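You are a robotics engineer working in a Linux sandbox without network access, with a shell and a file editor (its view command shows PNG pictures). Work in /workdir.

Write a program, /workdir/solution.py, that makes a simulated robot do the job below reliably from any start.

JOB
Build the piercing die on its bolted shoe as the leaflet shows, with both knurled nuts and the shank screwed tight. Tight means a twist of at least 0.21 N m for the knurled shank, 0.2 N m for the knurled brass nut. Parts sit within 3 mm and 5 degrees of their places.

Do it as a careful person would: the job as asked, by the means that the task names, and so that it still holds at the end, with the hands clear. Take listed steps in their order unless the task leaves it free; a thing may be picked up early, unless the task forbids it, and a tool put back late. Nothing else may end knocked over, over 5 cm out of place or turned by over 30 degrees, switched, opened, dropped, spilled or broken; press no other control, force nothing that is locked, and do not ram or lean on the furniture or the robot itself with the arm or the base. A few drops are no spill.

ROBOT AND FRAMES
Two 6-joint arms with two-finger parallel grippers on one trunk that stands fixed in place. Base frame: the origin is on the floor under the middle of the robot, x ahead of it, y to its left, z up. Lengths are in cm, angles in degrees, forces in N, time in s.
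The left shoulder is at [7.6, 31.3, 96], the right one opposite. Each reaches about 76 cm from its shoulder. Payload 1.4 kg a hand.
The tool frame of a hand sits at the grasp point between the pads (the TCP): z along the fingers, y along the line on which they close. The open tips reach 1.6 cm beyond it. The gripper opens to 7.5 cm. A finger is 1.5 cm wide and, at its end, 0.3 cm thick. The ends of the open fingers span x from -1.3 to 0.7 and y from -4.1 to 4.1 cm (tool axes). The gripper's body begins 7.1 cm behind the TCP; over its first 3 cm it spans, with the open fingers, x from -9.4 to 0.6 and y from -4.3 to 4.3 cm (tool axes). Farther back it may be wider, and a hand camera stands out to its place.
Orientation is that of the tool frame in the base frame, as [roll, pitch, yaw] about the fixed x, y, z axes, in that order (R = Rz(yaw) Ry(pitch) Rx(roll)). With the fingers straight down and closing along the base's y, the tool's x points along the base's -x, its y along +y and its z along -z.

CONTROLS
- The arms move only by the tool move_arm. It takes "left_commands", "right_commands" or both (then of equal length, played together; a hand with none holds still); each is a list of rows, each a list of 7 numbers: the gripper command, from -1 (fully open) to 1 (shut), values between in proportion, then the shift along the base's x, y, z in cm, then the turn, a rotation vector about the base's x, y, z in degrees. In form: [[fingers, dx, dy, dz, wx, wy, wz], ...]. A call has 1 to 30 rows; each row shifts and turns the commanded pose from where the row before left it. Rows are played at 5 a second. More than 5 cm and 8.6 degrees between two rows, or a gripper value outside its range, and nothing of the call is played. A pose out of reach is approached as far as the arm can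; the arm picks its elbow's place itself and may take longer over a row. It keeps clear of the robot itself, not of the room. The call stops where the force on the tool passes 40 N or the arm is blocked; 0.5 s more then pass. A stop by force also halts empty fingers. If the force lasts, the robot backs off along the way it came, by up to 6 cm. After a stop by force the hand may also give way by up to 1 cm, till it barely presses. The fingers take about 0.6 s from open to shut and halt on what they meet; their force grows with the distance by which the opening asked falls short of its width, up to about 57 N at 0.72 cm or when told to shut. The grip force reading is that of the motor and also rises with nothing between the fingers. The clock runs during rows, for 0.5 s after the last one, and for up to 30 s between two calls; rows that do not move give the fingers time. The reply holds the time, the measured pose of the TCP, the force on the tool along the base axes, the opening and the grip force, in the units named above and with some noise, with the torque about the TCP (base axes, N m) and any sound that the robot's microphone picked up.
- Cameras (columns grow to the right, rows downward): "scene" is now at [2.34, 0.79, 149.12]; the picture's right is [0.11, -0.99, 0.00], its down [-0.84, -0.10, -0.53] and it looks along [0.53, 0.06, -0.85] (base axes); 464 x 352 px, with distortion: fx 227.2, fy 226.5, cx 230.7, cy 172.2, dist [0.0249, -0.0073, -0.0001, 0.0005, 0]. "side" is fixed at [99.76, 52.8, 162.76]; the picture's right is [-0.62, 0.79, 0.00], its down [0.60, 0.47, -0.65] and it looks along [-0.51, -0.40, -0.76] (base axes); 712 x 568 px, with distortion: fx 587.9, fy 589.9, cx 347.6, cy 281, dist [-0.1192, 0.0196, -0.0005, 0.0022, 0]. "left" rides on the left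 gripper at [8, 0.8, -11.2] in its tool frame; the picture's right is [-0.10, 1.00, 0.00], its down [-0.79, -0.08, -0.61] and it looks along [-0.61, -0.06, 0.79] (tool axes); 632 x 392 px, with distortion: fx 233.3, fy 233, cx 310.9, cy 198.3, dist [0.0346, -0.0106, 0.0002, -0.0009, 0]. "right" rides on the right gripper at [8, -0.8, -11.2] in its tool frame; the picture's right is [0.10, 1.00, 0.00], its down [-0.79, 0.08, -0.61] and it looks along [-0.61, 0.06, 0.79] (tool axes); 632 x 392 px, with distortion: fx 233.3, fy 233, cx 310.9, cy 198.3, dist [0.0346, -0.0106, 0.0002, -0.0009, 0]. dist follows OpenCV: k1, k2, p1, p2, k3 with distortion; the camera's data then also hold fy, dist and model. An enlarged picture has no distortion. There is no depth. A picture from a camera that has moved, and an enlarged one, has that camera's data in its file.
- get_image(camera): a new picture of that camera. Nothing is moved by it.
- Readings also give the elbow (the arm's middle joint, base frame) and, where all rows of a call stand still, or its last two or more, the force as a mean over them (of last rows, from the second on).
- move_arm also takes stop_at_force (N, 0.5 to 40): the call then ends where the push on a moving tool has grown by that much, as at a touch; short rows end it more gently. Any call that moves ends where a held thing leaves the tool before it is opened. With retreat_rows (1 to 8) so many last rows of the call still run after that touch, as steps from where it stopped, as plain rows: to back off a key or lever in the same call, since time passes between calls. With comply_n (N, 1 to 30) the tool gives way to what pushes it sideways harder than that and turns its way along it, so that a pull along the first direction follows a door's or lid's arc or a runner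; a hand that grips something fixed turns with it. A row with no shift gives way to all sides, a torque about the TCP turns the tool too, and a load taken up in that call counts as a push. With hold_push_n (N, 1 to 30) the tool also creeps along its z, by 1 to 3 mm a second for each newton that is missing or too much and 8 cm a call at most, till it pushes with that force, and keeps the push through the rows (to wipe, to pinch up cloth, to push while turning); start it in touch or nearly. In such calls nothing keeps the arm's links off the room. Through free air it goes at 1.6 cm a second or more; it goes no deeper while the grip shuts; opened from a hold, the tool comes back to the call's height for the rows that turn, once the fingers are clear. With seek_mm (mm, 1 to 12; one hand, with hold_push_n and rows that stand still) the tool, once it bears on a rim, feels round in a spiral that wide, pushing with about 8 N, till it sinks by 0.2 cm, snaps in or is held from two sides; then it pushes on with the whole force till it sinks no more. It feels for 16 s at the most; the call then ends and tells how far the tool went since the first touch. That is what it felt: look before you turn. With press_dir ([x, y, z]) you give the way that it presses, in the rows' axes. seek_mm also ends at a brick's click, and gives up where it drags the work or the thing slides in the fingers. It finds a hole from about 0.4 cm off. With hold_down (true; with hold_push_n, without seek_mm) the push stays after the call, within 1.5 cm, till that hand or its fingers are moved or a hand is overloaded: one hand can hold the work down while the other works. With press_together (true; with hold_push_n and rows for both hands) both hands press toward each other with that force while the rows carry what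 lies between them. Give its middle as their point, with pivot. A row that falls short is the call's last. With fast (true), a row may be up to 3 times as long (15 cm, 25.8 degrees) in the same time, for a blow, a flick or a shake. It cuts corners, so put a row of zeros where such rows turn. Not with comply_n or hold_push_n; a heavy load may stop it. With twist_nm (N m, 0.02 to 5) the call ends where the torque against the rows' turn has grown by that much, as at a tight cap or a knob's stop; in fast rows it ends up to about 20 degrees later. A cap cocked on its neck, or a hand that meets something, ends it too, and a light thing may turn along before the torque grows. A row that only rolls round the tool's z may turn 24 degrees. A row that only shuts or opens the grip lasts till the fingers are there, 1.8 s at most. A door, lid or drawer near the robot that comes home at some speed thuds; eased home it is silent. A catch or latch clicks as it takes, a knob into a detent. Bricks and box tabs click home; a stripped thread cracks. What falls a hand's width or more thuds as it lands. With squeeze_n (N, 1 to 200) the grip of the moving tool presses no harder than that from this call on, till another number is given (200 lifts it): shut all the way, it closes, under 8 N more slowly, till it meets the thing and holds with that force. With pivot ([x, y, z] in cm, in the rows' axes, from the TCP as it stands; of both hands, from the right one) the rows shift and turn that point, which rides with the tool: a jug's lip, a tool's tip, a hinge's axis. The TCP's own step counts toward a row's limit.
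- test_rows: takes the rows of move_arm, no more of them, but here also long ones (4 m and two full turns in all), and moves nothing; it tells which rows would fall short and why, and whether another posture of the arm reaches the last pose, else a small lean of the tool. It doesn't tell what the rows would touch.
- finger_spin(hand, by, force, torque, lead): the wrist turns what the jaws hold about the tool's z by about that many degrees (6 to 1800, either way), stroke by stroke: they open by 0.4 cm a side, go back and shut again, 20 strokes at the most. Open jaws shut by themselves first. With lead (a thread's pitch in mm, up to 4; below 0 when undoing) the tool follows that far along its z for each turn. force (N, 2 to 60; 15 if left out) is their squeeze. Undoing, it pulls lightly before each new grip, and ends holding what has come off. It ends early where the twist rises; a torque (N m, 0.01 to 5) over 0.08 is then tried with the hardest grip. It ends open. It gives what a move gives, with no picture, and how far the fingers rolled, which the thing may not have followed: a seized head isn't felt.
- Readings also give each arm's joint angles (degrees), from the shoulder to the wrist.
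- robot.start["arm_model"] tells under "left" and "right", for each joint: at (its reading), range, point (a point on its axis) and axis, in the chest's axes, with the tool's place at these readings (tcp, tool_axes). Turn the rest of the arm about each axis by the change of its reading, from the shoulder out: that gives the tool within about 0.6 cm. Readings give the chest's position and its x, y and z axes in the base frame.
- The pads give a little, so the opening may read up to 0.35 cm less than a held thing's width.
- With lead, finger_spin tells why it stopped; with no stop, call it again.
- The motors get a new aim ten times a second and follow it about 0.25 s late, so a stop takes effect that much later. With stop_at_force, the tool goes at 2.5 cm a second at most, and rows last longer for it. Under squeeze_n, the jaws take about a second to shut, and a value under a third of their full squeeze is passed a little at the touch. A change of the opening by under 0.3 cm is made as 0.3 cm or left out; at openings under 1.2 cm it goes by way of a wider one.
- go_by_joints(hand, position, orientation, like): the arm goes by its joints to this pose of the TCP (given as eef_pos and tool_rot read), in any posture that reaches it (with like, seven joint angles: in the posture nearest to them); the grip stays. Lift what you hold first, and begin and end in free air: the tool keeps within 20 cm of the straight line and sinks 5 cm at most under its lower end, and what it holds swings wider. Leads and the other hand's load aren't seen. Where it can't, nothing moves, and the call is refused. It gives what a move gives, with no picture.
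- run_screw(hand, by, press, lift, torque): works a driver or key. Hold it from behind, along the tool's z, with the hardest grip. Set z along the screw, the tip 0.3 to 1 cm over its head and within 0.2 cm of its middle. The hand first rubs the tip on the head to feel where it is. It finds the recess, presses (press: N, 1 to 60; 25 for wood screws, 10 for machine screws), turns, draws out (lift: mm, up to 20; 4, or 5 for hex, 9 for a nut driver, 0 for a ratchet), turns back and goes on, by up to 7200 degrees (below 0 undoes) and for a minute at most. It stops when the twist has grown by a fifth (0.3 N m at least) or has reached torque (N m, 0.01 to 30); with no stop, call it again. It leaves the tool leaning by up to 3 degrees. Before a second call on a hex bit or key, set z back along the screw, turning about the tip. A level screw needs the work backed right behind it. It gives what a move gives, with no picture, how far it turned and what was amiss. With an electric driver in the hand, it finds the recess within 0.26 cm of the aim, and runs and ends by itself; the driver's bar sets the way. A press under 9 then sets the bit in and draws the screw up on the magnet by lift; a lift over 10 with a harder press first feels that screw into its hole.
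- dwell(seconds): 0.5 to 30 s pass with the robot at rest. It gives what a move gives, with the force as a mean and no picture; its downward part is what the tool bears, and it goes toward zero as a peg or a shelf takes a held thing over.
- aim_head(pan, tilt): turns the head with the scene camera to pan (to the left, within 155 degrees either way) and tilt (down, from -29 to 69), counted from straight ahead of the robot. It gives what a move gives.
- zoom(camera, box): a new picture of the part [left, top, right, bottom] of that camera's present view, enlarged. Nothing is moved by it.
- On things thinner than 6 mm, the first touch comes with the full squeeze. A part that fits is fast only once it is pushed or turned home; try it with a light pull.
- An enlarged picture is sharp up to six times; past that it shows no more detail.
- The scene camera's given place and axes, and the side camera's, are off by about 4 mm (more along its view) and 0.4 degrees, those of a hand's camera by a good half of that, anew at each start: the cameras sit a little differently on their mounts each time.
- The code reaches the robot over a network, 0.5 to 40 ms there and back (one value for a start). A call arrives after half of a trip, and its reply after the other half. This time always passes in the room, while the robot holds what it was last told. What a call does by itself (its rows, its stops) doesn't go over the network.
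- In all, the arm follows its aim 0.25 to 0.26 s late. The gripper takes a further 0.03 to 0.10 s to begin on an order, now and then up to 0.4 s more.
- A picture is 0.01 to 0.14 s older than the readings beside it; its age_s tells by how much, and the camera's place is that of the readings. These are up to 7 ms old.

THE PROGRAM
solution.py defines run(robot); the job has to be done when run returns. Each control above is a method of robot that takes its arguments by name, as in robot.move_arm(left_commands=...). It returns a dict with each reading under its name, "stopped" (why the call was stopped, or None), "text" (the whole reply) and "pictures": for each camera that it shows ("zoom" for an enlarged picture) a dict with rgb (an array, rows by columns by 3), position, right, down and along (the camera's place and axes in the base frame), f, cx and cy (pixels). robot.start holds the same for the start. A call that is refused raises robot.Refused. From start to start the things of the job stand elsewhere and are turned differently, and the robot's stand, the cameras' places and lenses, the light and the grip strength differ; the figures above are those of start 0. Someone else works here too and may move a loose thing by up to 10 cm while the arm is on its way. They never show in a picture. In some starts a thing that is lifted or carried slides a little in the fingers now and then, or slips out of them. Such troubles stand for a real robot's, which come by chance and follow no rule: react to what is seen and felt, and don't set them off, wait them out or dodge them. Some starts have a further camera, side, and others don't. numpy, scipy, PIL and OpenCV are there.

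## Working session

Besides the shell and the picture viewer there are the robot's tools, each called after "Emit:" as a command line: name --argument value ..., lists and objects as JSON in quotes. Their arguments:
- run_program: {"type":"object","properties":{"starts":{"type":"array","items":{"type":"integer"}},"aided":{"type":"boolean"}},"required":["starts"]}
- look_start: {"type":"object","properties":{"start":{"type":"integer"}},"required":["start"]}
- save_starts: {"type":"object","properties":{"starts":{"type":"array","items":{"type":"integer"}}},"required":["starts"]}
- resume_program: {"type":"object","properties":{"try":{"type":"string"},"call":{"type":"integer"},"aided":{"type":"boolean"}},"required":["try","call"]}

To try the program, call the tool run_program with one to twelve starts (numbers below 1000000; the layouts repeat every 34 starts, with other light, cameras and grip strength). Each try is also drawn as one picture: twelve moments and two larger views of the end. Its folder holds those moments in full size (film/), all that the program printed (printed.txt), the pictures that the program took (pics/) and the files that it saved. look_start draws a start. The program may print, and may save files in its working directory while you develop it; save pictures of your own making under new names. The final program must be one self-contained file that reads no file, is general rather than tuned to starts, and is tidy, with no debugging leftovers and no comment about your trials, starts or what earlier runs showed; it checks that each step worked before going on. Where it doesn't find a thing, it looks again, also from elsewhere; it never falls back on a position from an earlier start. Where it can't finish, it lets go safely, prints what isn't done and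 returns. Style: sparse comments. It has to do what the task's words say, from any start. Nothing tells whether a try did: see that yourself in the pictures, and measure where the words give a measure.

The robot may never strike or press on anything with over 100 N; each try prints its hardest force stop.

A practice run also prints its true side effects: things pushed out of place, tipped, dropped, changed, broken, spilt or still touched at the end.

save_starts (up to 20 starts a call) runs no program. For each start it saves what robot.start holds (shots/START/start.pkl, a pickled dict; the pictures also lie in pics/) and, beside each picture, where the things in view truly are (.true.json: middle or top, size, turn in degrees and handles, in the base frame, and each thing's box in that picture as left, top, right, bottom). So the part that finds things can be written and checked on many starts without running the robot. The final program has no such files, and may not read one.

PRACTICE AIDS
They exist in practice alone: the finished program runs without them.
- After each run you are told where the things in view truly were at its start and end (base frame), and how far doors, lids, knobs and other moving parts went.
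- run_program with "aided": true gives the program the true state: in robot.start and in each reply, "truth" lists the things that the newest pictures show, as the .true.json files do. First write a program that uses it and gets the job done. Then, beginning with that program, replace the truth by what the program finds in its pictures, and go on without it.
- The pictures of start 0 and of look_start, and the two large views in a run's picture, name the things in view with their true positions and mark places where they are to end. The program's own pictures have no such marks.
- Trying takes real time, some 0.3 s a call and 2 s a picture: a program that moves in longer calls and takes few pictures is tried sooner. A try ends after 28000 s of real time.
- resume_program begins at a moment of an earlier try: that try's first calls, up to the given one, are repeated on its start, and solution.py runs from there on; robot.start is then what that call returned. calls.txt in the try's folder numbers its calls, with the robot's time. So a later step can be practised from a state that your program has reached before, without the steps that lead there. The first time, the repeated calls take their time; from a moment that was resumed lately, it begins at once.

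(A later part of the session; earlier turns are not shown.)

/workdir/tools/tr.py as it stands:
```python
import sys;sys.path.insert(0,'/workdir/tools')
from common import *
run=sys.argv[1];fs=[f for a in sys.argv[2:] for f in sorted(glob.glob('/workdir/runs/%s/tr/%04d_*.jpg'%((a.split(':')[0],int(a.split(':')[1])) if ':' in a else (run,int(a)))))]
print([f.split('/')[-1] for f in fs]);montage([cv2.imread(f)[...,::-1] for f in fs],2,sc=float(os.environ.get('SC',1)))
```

View /workdir/pics/m.png

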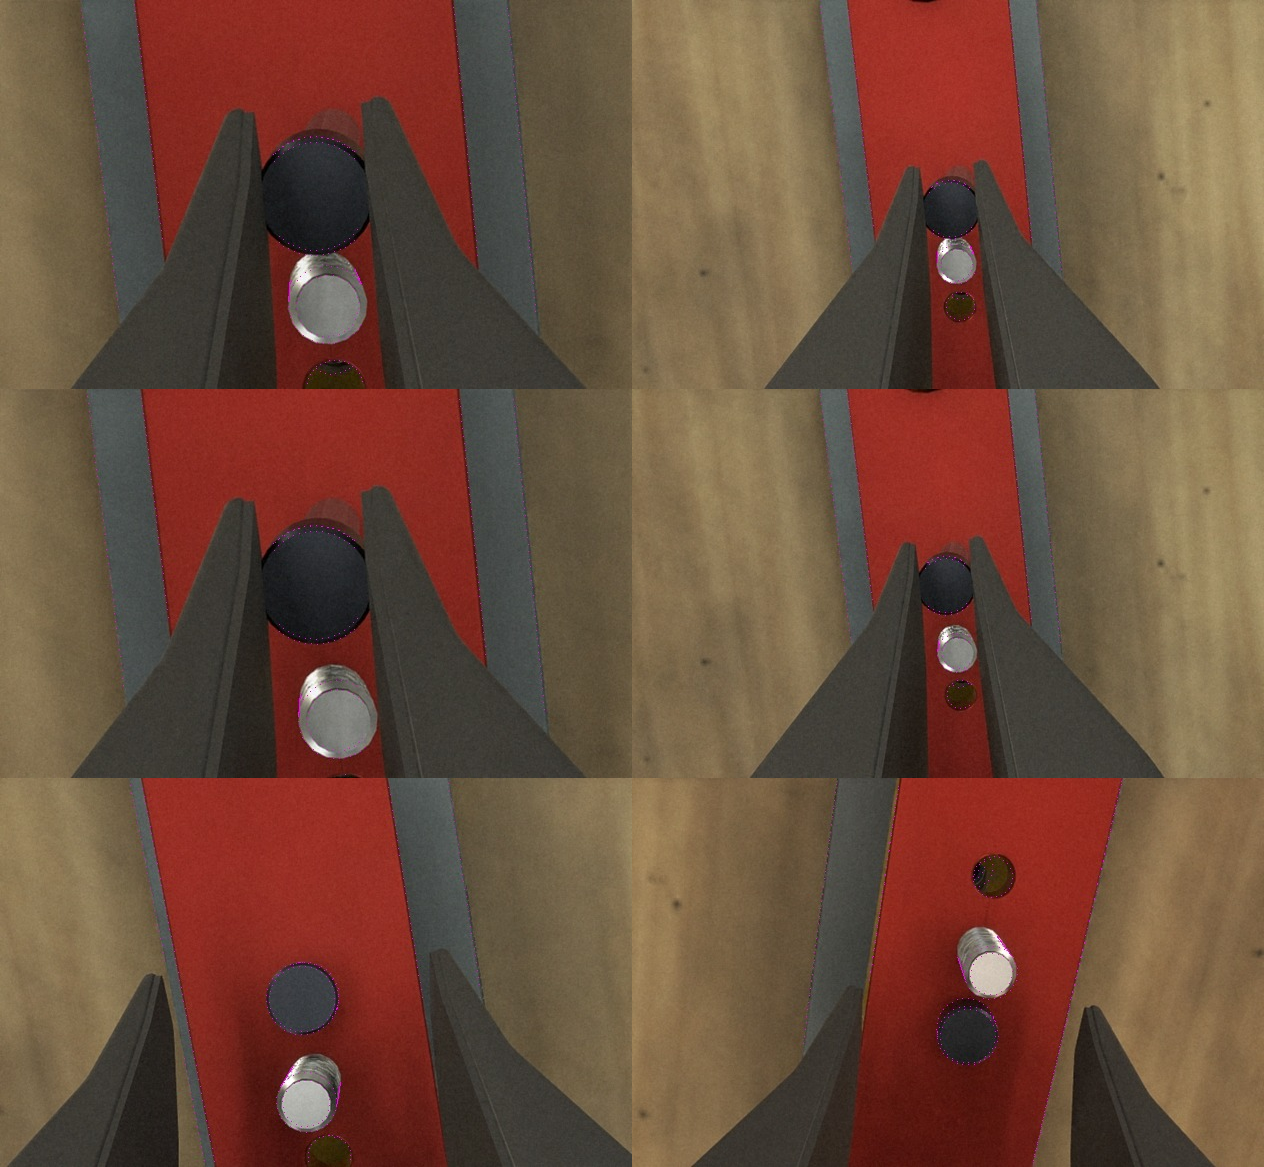

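```bash
cd /workdir; SC=1 python3 tools/tr.py 015_start5 711 743 751 878 015_start7:751 015_start2:904; cat src/c_fit.py
```

```text
['0711_check.jpg', '0743_check.jpg', '0751_check.jpg', '0751_poor.jpg', '0878_check.jpg', '0904_check.jpg', '0904_poor.jpg']


# ---------------------------------------------------------------- fitting models to pictures

class View:
    """An undistorted picture and the pose of its camera."""

    def __init__(self, pic):
        self.f, self.centre = pic['f'], np.array([pic['cx'], pic['cy']])
        rgb = np.ascontiguousarray(pic['rgb'])
        if pic.get('dist') is not None:
            lens = np.array([[self.f, 0, pic['cx']], [0, pic.get('fy', self.f), pic['cy']], [0, 0, 1]])
            square = np.array([[self.f, 0, pic['cx']], [0, self.f, pic['cy']], [0, 0, 1]])
            rgb = cv2.undistort(rgb, lens, np.array(pic['dist'], float), None, square)
        u, _, v = np.linalg.svd(np.c_[pic['right'], pic['down'], pic['along']])
        self.pose = frame(pic['position'], u @ v)
        self.rgb = rgb
        self.size = np.array(rgb.shape[1::-1])
        soft = cv2.GaussianBlur(rgb.astype(np.float32), (0, 0), .8)
        self.tones = cv2.transform(soft, np.array([[.33, .34, .33], [.75, -.75, 0], [.4, .4, -.8]]))
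        rows = self.tones[::4]
        grain = np.median((norm(np.diff(rows, axis=1)) / (rows[:, 1:, 0] + 25))[rows[:, 1:, 0] > 0])
        self.faint = max(.012, 1.6 * grain)

    @property
    def eye(self):
        return self.pose[:3, 3]

    def project(self, P):
        C = apply(inv(self.pose), P)
        return C[..., :2] / np.maximum(C[..., 2:], 1e-3) * self.f + self.centre

    def ray(self, uv):
        uv = (np.asarray(uv, float) - self.centre) / self.f
        return np.concatenate([uv, np.ones(uv.shape[:-1] + (1,))], -1) @ self.pose[:3, :3].T

    def on_level(self, uv, z):
        d = self.ray(uv)
        return self.eye + d * ((z - self.eye[2]) / np.minimum(d[..., 2:], -1e-3))

    def inside(self, uv, margin=3):
        return np.all((uv > margin) & (uv < self.size - 1 - margin), -1)

    def normals(self, P, D):
        along = unit(self.project(P + .01 * D) - self.project(P))
        return np.c_[-along[:, 1], along[:, 0]]

    @cached_property
    def edges(self):
        """Edge direction at doubled angle, saturated in contrast."""
        gx, gy = (cv2.Sobel(self.tones, -1, *d) for d in ((1, 0), (0, 1)))
        scale = (8 * (self.tones[..., 0] + 25)) ** 2
        xx, yy, xy = (np.einsum('ijk,ijk->ij', a, b) / scale for a, b in ((gx, gx), (gy, gy), (gx, gy)))
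        around = cv2.GaussianBlur(xx + yy, (0, 0), 2.5)
        return np.dstack([xx - yy, 2 * xy]) / (.5 * (xx + yy) + around + np.float32(1.5 * self.faint) ** 2)[..., None]

    def nearest_edges(self, uv, n, reach):
        step = .5 if reach <= 4 else 1.0
        offsets = np.arange(-reach - 2 * step, reach + 2.1 * step, step)
        line = uv[:, None] + offsets[:, None] * n[:, None]
        along = 1.3 * np.c_[-n[:, 1], n[:, 0]][:, None]
        tones = sum(sample(self.tones, line + k * along) for k in (-1, 0, 1)) / 3
        slope = norm(tones[:, 2:] - tones[:, :-2]) / (2 * step)
        a, b, c = slope[:, :-2], slope[:, 1:-1], slope[:, 2:]
        contrast = b / (tones[:, 2:-2, 0] + 25)
        place = offsets[2:-2] + step * .5 * (a - c) / np.minimum(a - 2 * b + c, -1e-6)
        clear = contrast ** 2 / (contrast ** 2 + (2 * self.faint) ** 2)
        merit = ((b >= a) & (b > c) & (contrast > self.faint)) * clear * np.exp(-(place / reach) ** 2 * 1.5)
        rows, best = np.arange(len(uv)), merit.argmax(1)
        found = merit[rows, best] > 0
        return np.where(found, place[rows, best], 0), found * clear[rows, best]


def sample(image, uv):
    shape = uv.shape[:-1]
    uv = uv.reshape(-1, 2).astype(np.float32)
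    rows = np.zeros((len(uv) // 512 + 1, 512, 2), np.float32)
    rows.reshape(-1, 2)[:len(uv)] = uv
    got = cv2.remap(image, rows, None, cv2.INTER_LINEAR, borderMode=cv2.BORDER_REPLICATE)
    return got.reshape(len(rows) * 512, -1)[:len(uv)].reshape(shape + image.shape[2:])


def support(field, uv, n):
    """How well the edges of a picture run along model points with normals n, point by point."""
    both = sample(field, uv)
    return both[..., 0] * (n[:, 0] ** 2 - n[:, 1] ** 2) + both[..., 1] * 2 * n[:, 0] * n[:, 1]


def outline(view, body, others=(), spacing=4.0):
    """Points (body frame) on those edges of a body that a view shows, and the edges' directions."""
    step = spacing * norm(body.middle - view.eye) / view.f
    P, D = body.edges(view.eye, step)
    W = apply(body.pose, P)
    keep = view.inside(view.project(W)) & ((W - view.eye) @ view.pose[:3, 2] > 2)
    P, D, W = P[keep], D[keep], W[keep]
    for other in others:
        if other is not body and len(P):
            keep = ~other.hides(W, view.eye, .1 if other.name == 'hand' else -.015)
            P, D, W = P[keep], D[keep], W[keep]
    return P, D


def drawn(view, body, P, D, pose=None):
    pose = body.pose if pose is None else pose
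    W = apply(pose, P)
    return view.project(W), view.normals(W, D @ pose[:3, :3].T)


def match(view, body, others=()):
    """Mean edge support of a body as it is posed, and the number of points behind it."""
    P, D = outline(view, body, others, 2.5)
    if len(P) < 8:
        return 0.0, len(P)
    uv, n = drawn(view, body, P, D)
    return float(np.max([support(view.edges, uv + k * n, n) for k in (-.7, 0, .7)], 0).mean()), len(P)


def slide(field, uv, n, reach, blur):
    """Edge support for every shift of a drawn outline within reach (pixels)."""
    low = np.floor(uv.min(0)).astype(int) - int(2 * blur)
    size = np.ceil(uv.max(0)).astype(int) - low + 1 + int(2 * blur)
    at = np.rint(uv - low).astype(int)
    stencil = np.zeros((size[1], size[0], 2), np.float32)
    np.add.at(stencil, (at[:, 1], at[:, 0]), np.c_[n[:, 0] ** 2 - n[:, 1] ** 2, 2 * n[:, 0] * n[:, 1]] / len(uv))
    move = np.float32([[1, 0, reach - low[0]], [0, 1, reach - low[1]]])
    window = cv2.warpAffine(field, move, tuple(int(s) for s in size + 2 * reach), flags=cv2.INTER_NEAREST)
    return cv2.matchTemplate(window, cv2.GaussianBlur(stencil, (0, 0), blur), cv2.TM_CCORR)


def peak(score):
    _, best, _, at = cv2.minMaxLoc(score)
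    return best, np.array(at, float)


def likeliest(view, shape, poses, count, reach=2.5):
    """The few of many poses whose outlines fit a view best, each shifted level by up to so many cm to where it does."""
    scale, found = .4, []
    field = cv2.resize(view.edges, None, fx=scale, fy=scale, interpolation=cv2.INTER_AREA)
    for pose in poses:
        body = Body(shape, pose)
        P, D = outline(view, body)
        if len(P) > 15:
            uv, n = drawn(view, body, P, D)
            pixels = int(reach * scale * view.f / norm(body.middle - view.eye))
            score, at = peak(slide(field, (uv + .5) * scale - .5, n, pixels, 1.5))
            found.append((score, shifted(pose, view.on_level(view.project(body.middle) + (at - pixels) / scale, body.middle[2]) - body.middle)))
    return [pose for _, pose in sorted(found, key=lambda hit: -hit[0])[:count]]


def offset(body):
    """Shift of the pivot and turn that have led a loosened body away from where it was expected."""
    return difference(body.expected, body.pose, body.pivot)


def sensitivity(view, W, n, body, movers):
    """How far points W of a body move in a picture, along n, for each shift and turn of the movers."""
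    C = apply(inv(view.pose), W)
    pull = np.c_[n, -(n * C[:, :2]).sum(1) / C[:, 2]] * (view.f / C[:, 2:]) @ view.pose[:3, :3].T
    J = np.zeros((len(W), len(movers), 6))
    for k, mover in enumerate(movers):
        sign = int(mover is body or body in mover.riders) - int(view in mover.riders)
        if sign:
            J[:, k] = sign * np.c_[pull, np.radians(np.cross(W - apply(mover.pose, mover.pivot), pull))]
    return J.reshape(len(W), -1)


def advance(movers, step):
    for mover, d in zip(movers, step.reshape(-1, 6)):
        mover.move_to(nudged(mover.pose, d, apply(mover.pose, mover.pivot)))


def refine(views, bodies, others=(), reaches=(6, 4, 3, 2, 1.5, 1.5), hand=None):
    """Moves the loosened bodies, and the hand that the views ride on, till the bodies' edges lie on those of the views."""
    movers = [b for b in [*bodies, hand] if b is not None and b.give is not None]
    prior = block_diag(*(np.linalg.inv(b.give) for b in movers))
    everything = [*bodies, *(o for o in others if o not in bodies)]
    for k, reach in enumerate(reaches):
        if k % 3 == 0:
            lines = [(v, b, *outline(v, b, everything)) for v in views for b in bodies]
        rows = [(np.zeros((1, len(prior))), [0.], [0.])]
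        for view, body, P, D in lines:
            if len(P) >= 4:
                uv, n = drawn(view, body, P, D)
                miss, weight = view.nearest_edges(uv, n, reach)
                rows.append((sensitivity(view, apply(body.pose, P), n, body, movers), miss, weight / max(1, len(P) / 120)))
        J, miss, weight = (np.concatenate(v) for v in zip(*rows))
        back = -prior @ np.concatenate([offset(b) for b in movers])
        step, noise = np.zeros(len(prior)), max(.5, reach / 3)
        for _ in range(4):
            w = weight / (1 + ((miss - J @ step) / noise) ** 2) / (3 * noise) ** 2
            info = prior + J.T @ (J * w[:, None])
            step = np.linalg.solve(info, back + J.T @ (w * miss))
        advance(movers, step)
    spread = np.linalg.inv(info)
    for k, mover in enumerate(movers):
        mover.spread = spread[6 * k:6 * k + 6, 6 * k:6 * k + 6]


def agreement(view, bodies, others):
    found = [match(view, b, [*bodies, *others]) for b in bodies]
    return sum(score * count for score, count in found) / max(sum(count for _, count in found), 40)


def lock_on(view, bodies, others=(), hand=None):
    """Searches a view over all the leeway of the bodies and the hand, fits there, and tells how well."""
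    movers = [b for b in [*bodies, hand] if b is not None and b.give is not None]
    lines = [(b, *outline(view, b, [*bodies, *others])) for b in bodies]
    lines = [(*drawn(view, b, P, D), np.stack([sensitivity(view, apply(b.pose, P), np.tile(e, (len(P), 1)), b, movers)
                                               for e in np.eye(2)], 1)) for b, P, D in lines if len(P)]
    if sum(len(line[0]) for line in lines) < 15:
        return 0.0
    uv, n, G = (np.concatenate(v) for v in zip(*lines))
    give, mean = block_diag(*(b.give for b in movers)), G.mean(0)
    drift = mean @ give @ mean.T + np.eye(2)
    gain = give @ mean.T @ np.linalg.inv(drift)
    draws = np.random.default_rng(0).multivariate_normal(np.zeros(len(give)), give - gain @ mean @ give, 60, check_valid='ignore')
    draws[0] = 0
    warp = np.sqrt(np.mean(((G @ draws.T) * n[..., None]).sum(1) ** 2))
    scale = float(np.clip(2 / warp, .25, .7))
    field = cv2.resize(view.edges, None, fx=scale, fy=scale, interpolation=cv2.INTER_AREA)
    reach = int(min(3.5 * np.sqrt(drift.diagonal().max()) + 4, 260) * scale)
    grid = np.stack(np.meshgrid(*[np.arange(-reach, reach + 1) / scale] * 2), -1)
    likely = np.exp(-((grid @ np.linalg.inv(drift)) * grid).sum(-1) / 40).astype(np.float32)
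    peaks = []
    for draw in draws[:int(np.clip(8 * (warp * scale) ** 2, 4, 60))]:
        score, at = peak(slide(field, (uv + G @ draw + .5) * scale - .5, n, reach, 1.2) * likely)
        peaks.append((score, draw + gain @ (at - reach) / scale))
    things = movers + [rider for mover in movers for rider in mover.riders]

    def state():
        return [(thing, thing.pose, getattr(thing, 'expected', None)) for thing in things]

    def restore(saved):
        for thing, pose, expected in saved:
            thing.pose, thing.expected = pose, expected

    start, tried = state(), []
    for _, step in sorted(peaks, key=lambda p: -p[0])[:5] + [(0, 0 * draws[0])]:
        restore(start)
        advance(movers, step)
        refine([view], bodies, others, (12, 9, 7, 5, 3, 2) if scale < .4 else (6, 4, 3, 2), hand)
        strain = sum(offset(b) @ np.linalg.solve(b.give, offset(b)) for b in movers if b is hand or len(movers) == 1)
        tried.append((agreement(view, bodies, others) - min(.004 * strain, .1), state()))
        if tried[-1][0] > .8:
            break
    score, best = max(tried, key=lambda t: t[0])
    restore(best)
    return score
```

View /workdir/pics/m.png

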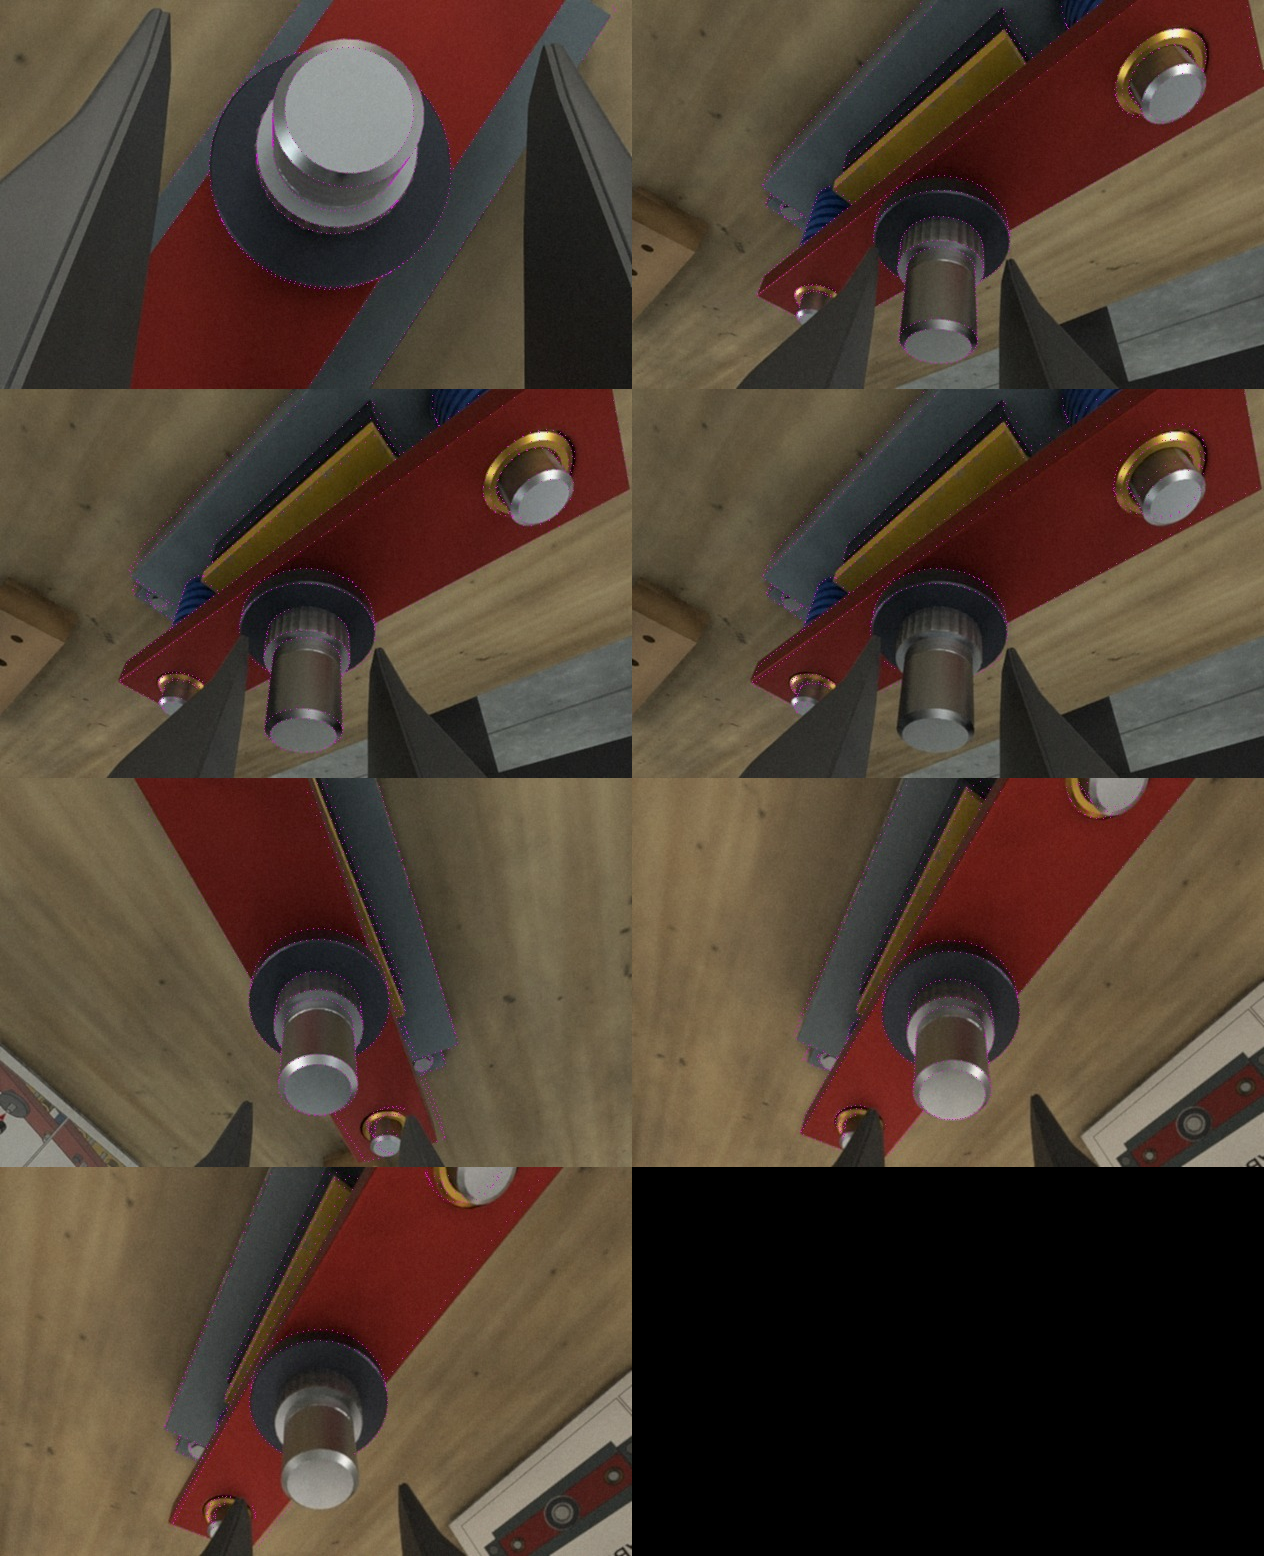

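```bash
cd /workdir; SC=1 python3 tools/tr.py 015_start7 103 125 147 161 | cut -c1-400; cat tools/lib.py; sed -n '/^class Body/,/^def relief/p' src/a_geom.py
```

```text
['0103_look.jpg', '0103_look_.jpg', '0103_look__.jpg', '0103_look___.jpg', '0125_look.jpg', '0125_look_.jpg', '0125_look__.jpg', '0125_look___.jpg', '0147_look.jpg', '0161_look.jpg', '0161_look_.jpg', '0161_look__.jpg', '0161_look___.jpg']
import sys,time;sys.path.insert(0,'/workdir/tools')
from common import *
for _f in sorted(glob.glob('/workdir/src/[a-w]_*.py')): exec(compile(open(_f).read(),_f,'exec'))
def overlay(view,bodies,others=(),sc=1,labels=None):
    im=cv2.resize(view.rgb,None,fx=sc,fy=sc,interpolation=cv2.INTER_CUBIC) if sc!=1 else view.rgb.copy()
    for k,b in enumerate(bodies):
        P,_=outline(view,b,list(bodies)+list(others),3)
        for u,v in (view.project(apply(b.pose,P))+.5)*sc-.5 if len(P) else []:
            im[int(round(v)),int(round(u))]=(255,0,255) if b.give is not None else (0,255,255)
        if labels: cv2.putText(im,labels[k],tuple(int(x) for x in view.project(b.middle)*sc+(12,-12)),0,.45,(255,255,255))
    return im
SH={s.name:s for s in (SHOE,RACK,LEAFLET,BLOCK,STRIPPER,HOLDER,BUTTON,PIN,SPACER,NUT,PILLAR,SPRING,BUSH,PUNCH,DISC,SHANK)}
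def calib(items,make,D,names,reaches=(6,4,3,2,2,1.5,1.5),rest=None):
    """items: (view, body(loosened), others); make(D)->solids"""
    for reach in reaches:
        S=Shape('x',make(D));n=len(names);H=np.zeros((n,n));g=np.zeros(n)
        for v,b,oth in items:
            b.shape=S;refine([v],[b],oth,(reach,reach))
            step=2.5*norm(b.middle-v.eye)/v.f*1.00037
            eye=apply(inv(b.pose),v.eye)
            def pts(S): return [np.vstack(x) for x in zip(*[e for s in S for e in s.edges(eye,step)])]
            P,Dd=pts(S.solids);W=apply(b.pose,P)
            keep=~np.any([crosses(s,P,eye,-.015) for s in S.solids],0)&v.inside(v.project(W))
            for o in oth: keep&=~o.hides(W,v.eye,.1 if o.name=='hand' else -.015)
            uv,nn=drawn(v,b,P,Dd);miss,w=v.nearest_edges(uv,nn,reach);w=w*keep/(1+(miss/max(.5,reach/3))**2)/3
            J=[]
            for k in range(6):
                d=np.zeros(6);d[k]=1e-3
                J.append(((v.project(apply(nudged(b.pose,d,apply(b.pose,b.pivot)),P))-uv)*nn).sum(1)/1e-3)
            for nm in names:
                d=dict(D);d[nm]+=1e-6;P2=pts(make(d))[0]
                J.append(((v.project(apply(b.pose,P2))-uv)*nn).sum(1)/1e-6 if P2.shape==P.shape else 0*miss)
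            J=np.array(J).T;pr=np.linalg.inv(b.give);A=J.T@(J*w[:,None]);A[:6,:6]+=pr;r=J.T@(w*miss);r[:6]-=pr@offset(b)
            K=np.linalg.solve(A[:6,:6],A[:6,6:]);H+=A[6:,6:]-A[6:,:6]@K;g+=r[6:]-K.T@r[:6]
        d=np.linalg.solve(H+np.eye(n)*20,g)
        for nm,x in zip(names,d): D[nm]=float(D[nm]+x)
    sd=np.sqrt(np.diag(np.linalg.inv(H+np.eye(n))))
    print(len(items),' '.join('%s=%.3f(%.3f)'%(nm,D[nm],s) for nm,s in zip(names,sd)))
def nudge_to(v,b,others,reach,blur=1.5):
    P,Dd=outline(v,b,others,2.5)
    if len(P)<12: return 0
    uv,n=drawn(v,b,P,Dd);s,at=peak(slide(v.edges,uv,n,reach,blur))
    c=b.middle;b.pose=shifted(b.pose,v.on_level(v.project(c)+at-reach,c[2])-c);return s
def note(*a): print(*a)
def trace(*a): pass
def load_trace(path):
    d=pickle.load(open(path,'rb'));T=d['pose']
    v=View(dict(rgb=cv2.imdecode(d['png'],1),f=d['f'],cx=d['centre'][0],cy=d['centre'][1],position=T[:3,3],right=T[:3,0],down=T[:3,1],along=T[:3,2]))
    def un(t):
        b=Body(hand_shape(t[5]) if t[0]=='hand' else SH[t[0]],t[1]);b.give,b.expected,b.pivot=t[2:5];return b
    return v,[un(t) for t in d['bodies']],[un(t) for t in d['others']]
class Body:
    """A shape at a pose. Once loosened, a fit may move it about its pivot, and its riders with it."""

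    def __init__(self, shape, pose, riders=()):
        self.shape, self.pose, self.riders = shape, pose, riders
        self.give = self.expected = self.pivot = self.spread = None

    def loosen(self, give, pivot=None):
        self.give, self.expected = give, self.pose
        self.pivot = self.shape.middle if pivot is None else pivot
        return self

    def move_to(self, pose):
        move, self.pose = pose @ inv(self.pose), pose
        for rider in self.riders:
            rider.pose = move @ rider.pose
            if getattr(rider, 'expected', None) is not None:
                rider.expected = move @ rider.expected

    @property
    def name(self):
        return self.shape.name

    @property
    def position(self):
        return self.pose[:3, 3]

    @property
    def axis(self):
        return self.pose[:3, 2]

    @property
    def middle(self):
        return apply(self.pose, self.shape.middle)

    def points(self, count=None):
        return apply(self.pose, self.shape.skin[:count])

    def distance(self, P):
        return self.shape.distance(apply(inv(self.pose), P))

    def edges(self, eye, step):
        eye = apply(inv(self.pose), eye)
        P, D = (np.vstack(v) for v in zip(*(e for s in self.shape.solids for e in s.edges(eye, step))))
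        seen = ~np.any([crosses(s, P, eye, -.015) for s in self.shape.solids], 0)
        return P[seen], D[seen]

    def hides(self, P, eye, margin):
        way = unit(P - eye)
        near = norm(np.cross(self.middle - eye, way)) < self.shape.radius + .2
        if near.any():
            back = inv(self.pose)
            P, eye = apply(back, P[near]), apply(back, eye)
            near[near] = np.any([crosses(s, P, eye, margin) for s in self.shape.solids], 0)
        return near
```

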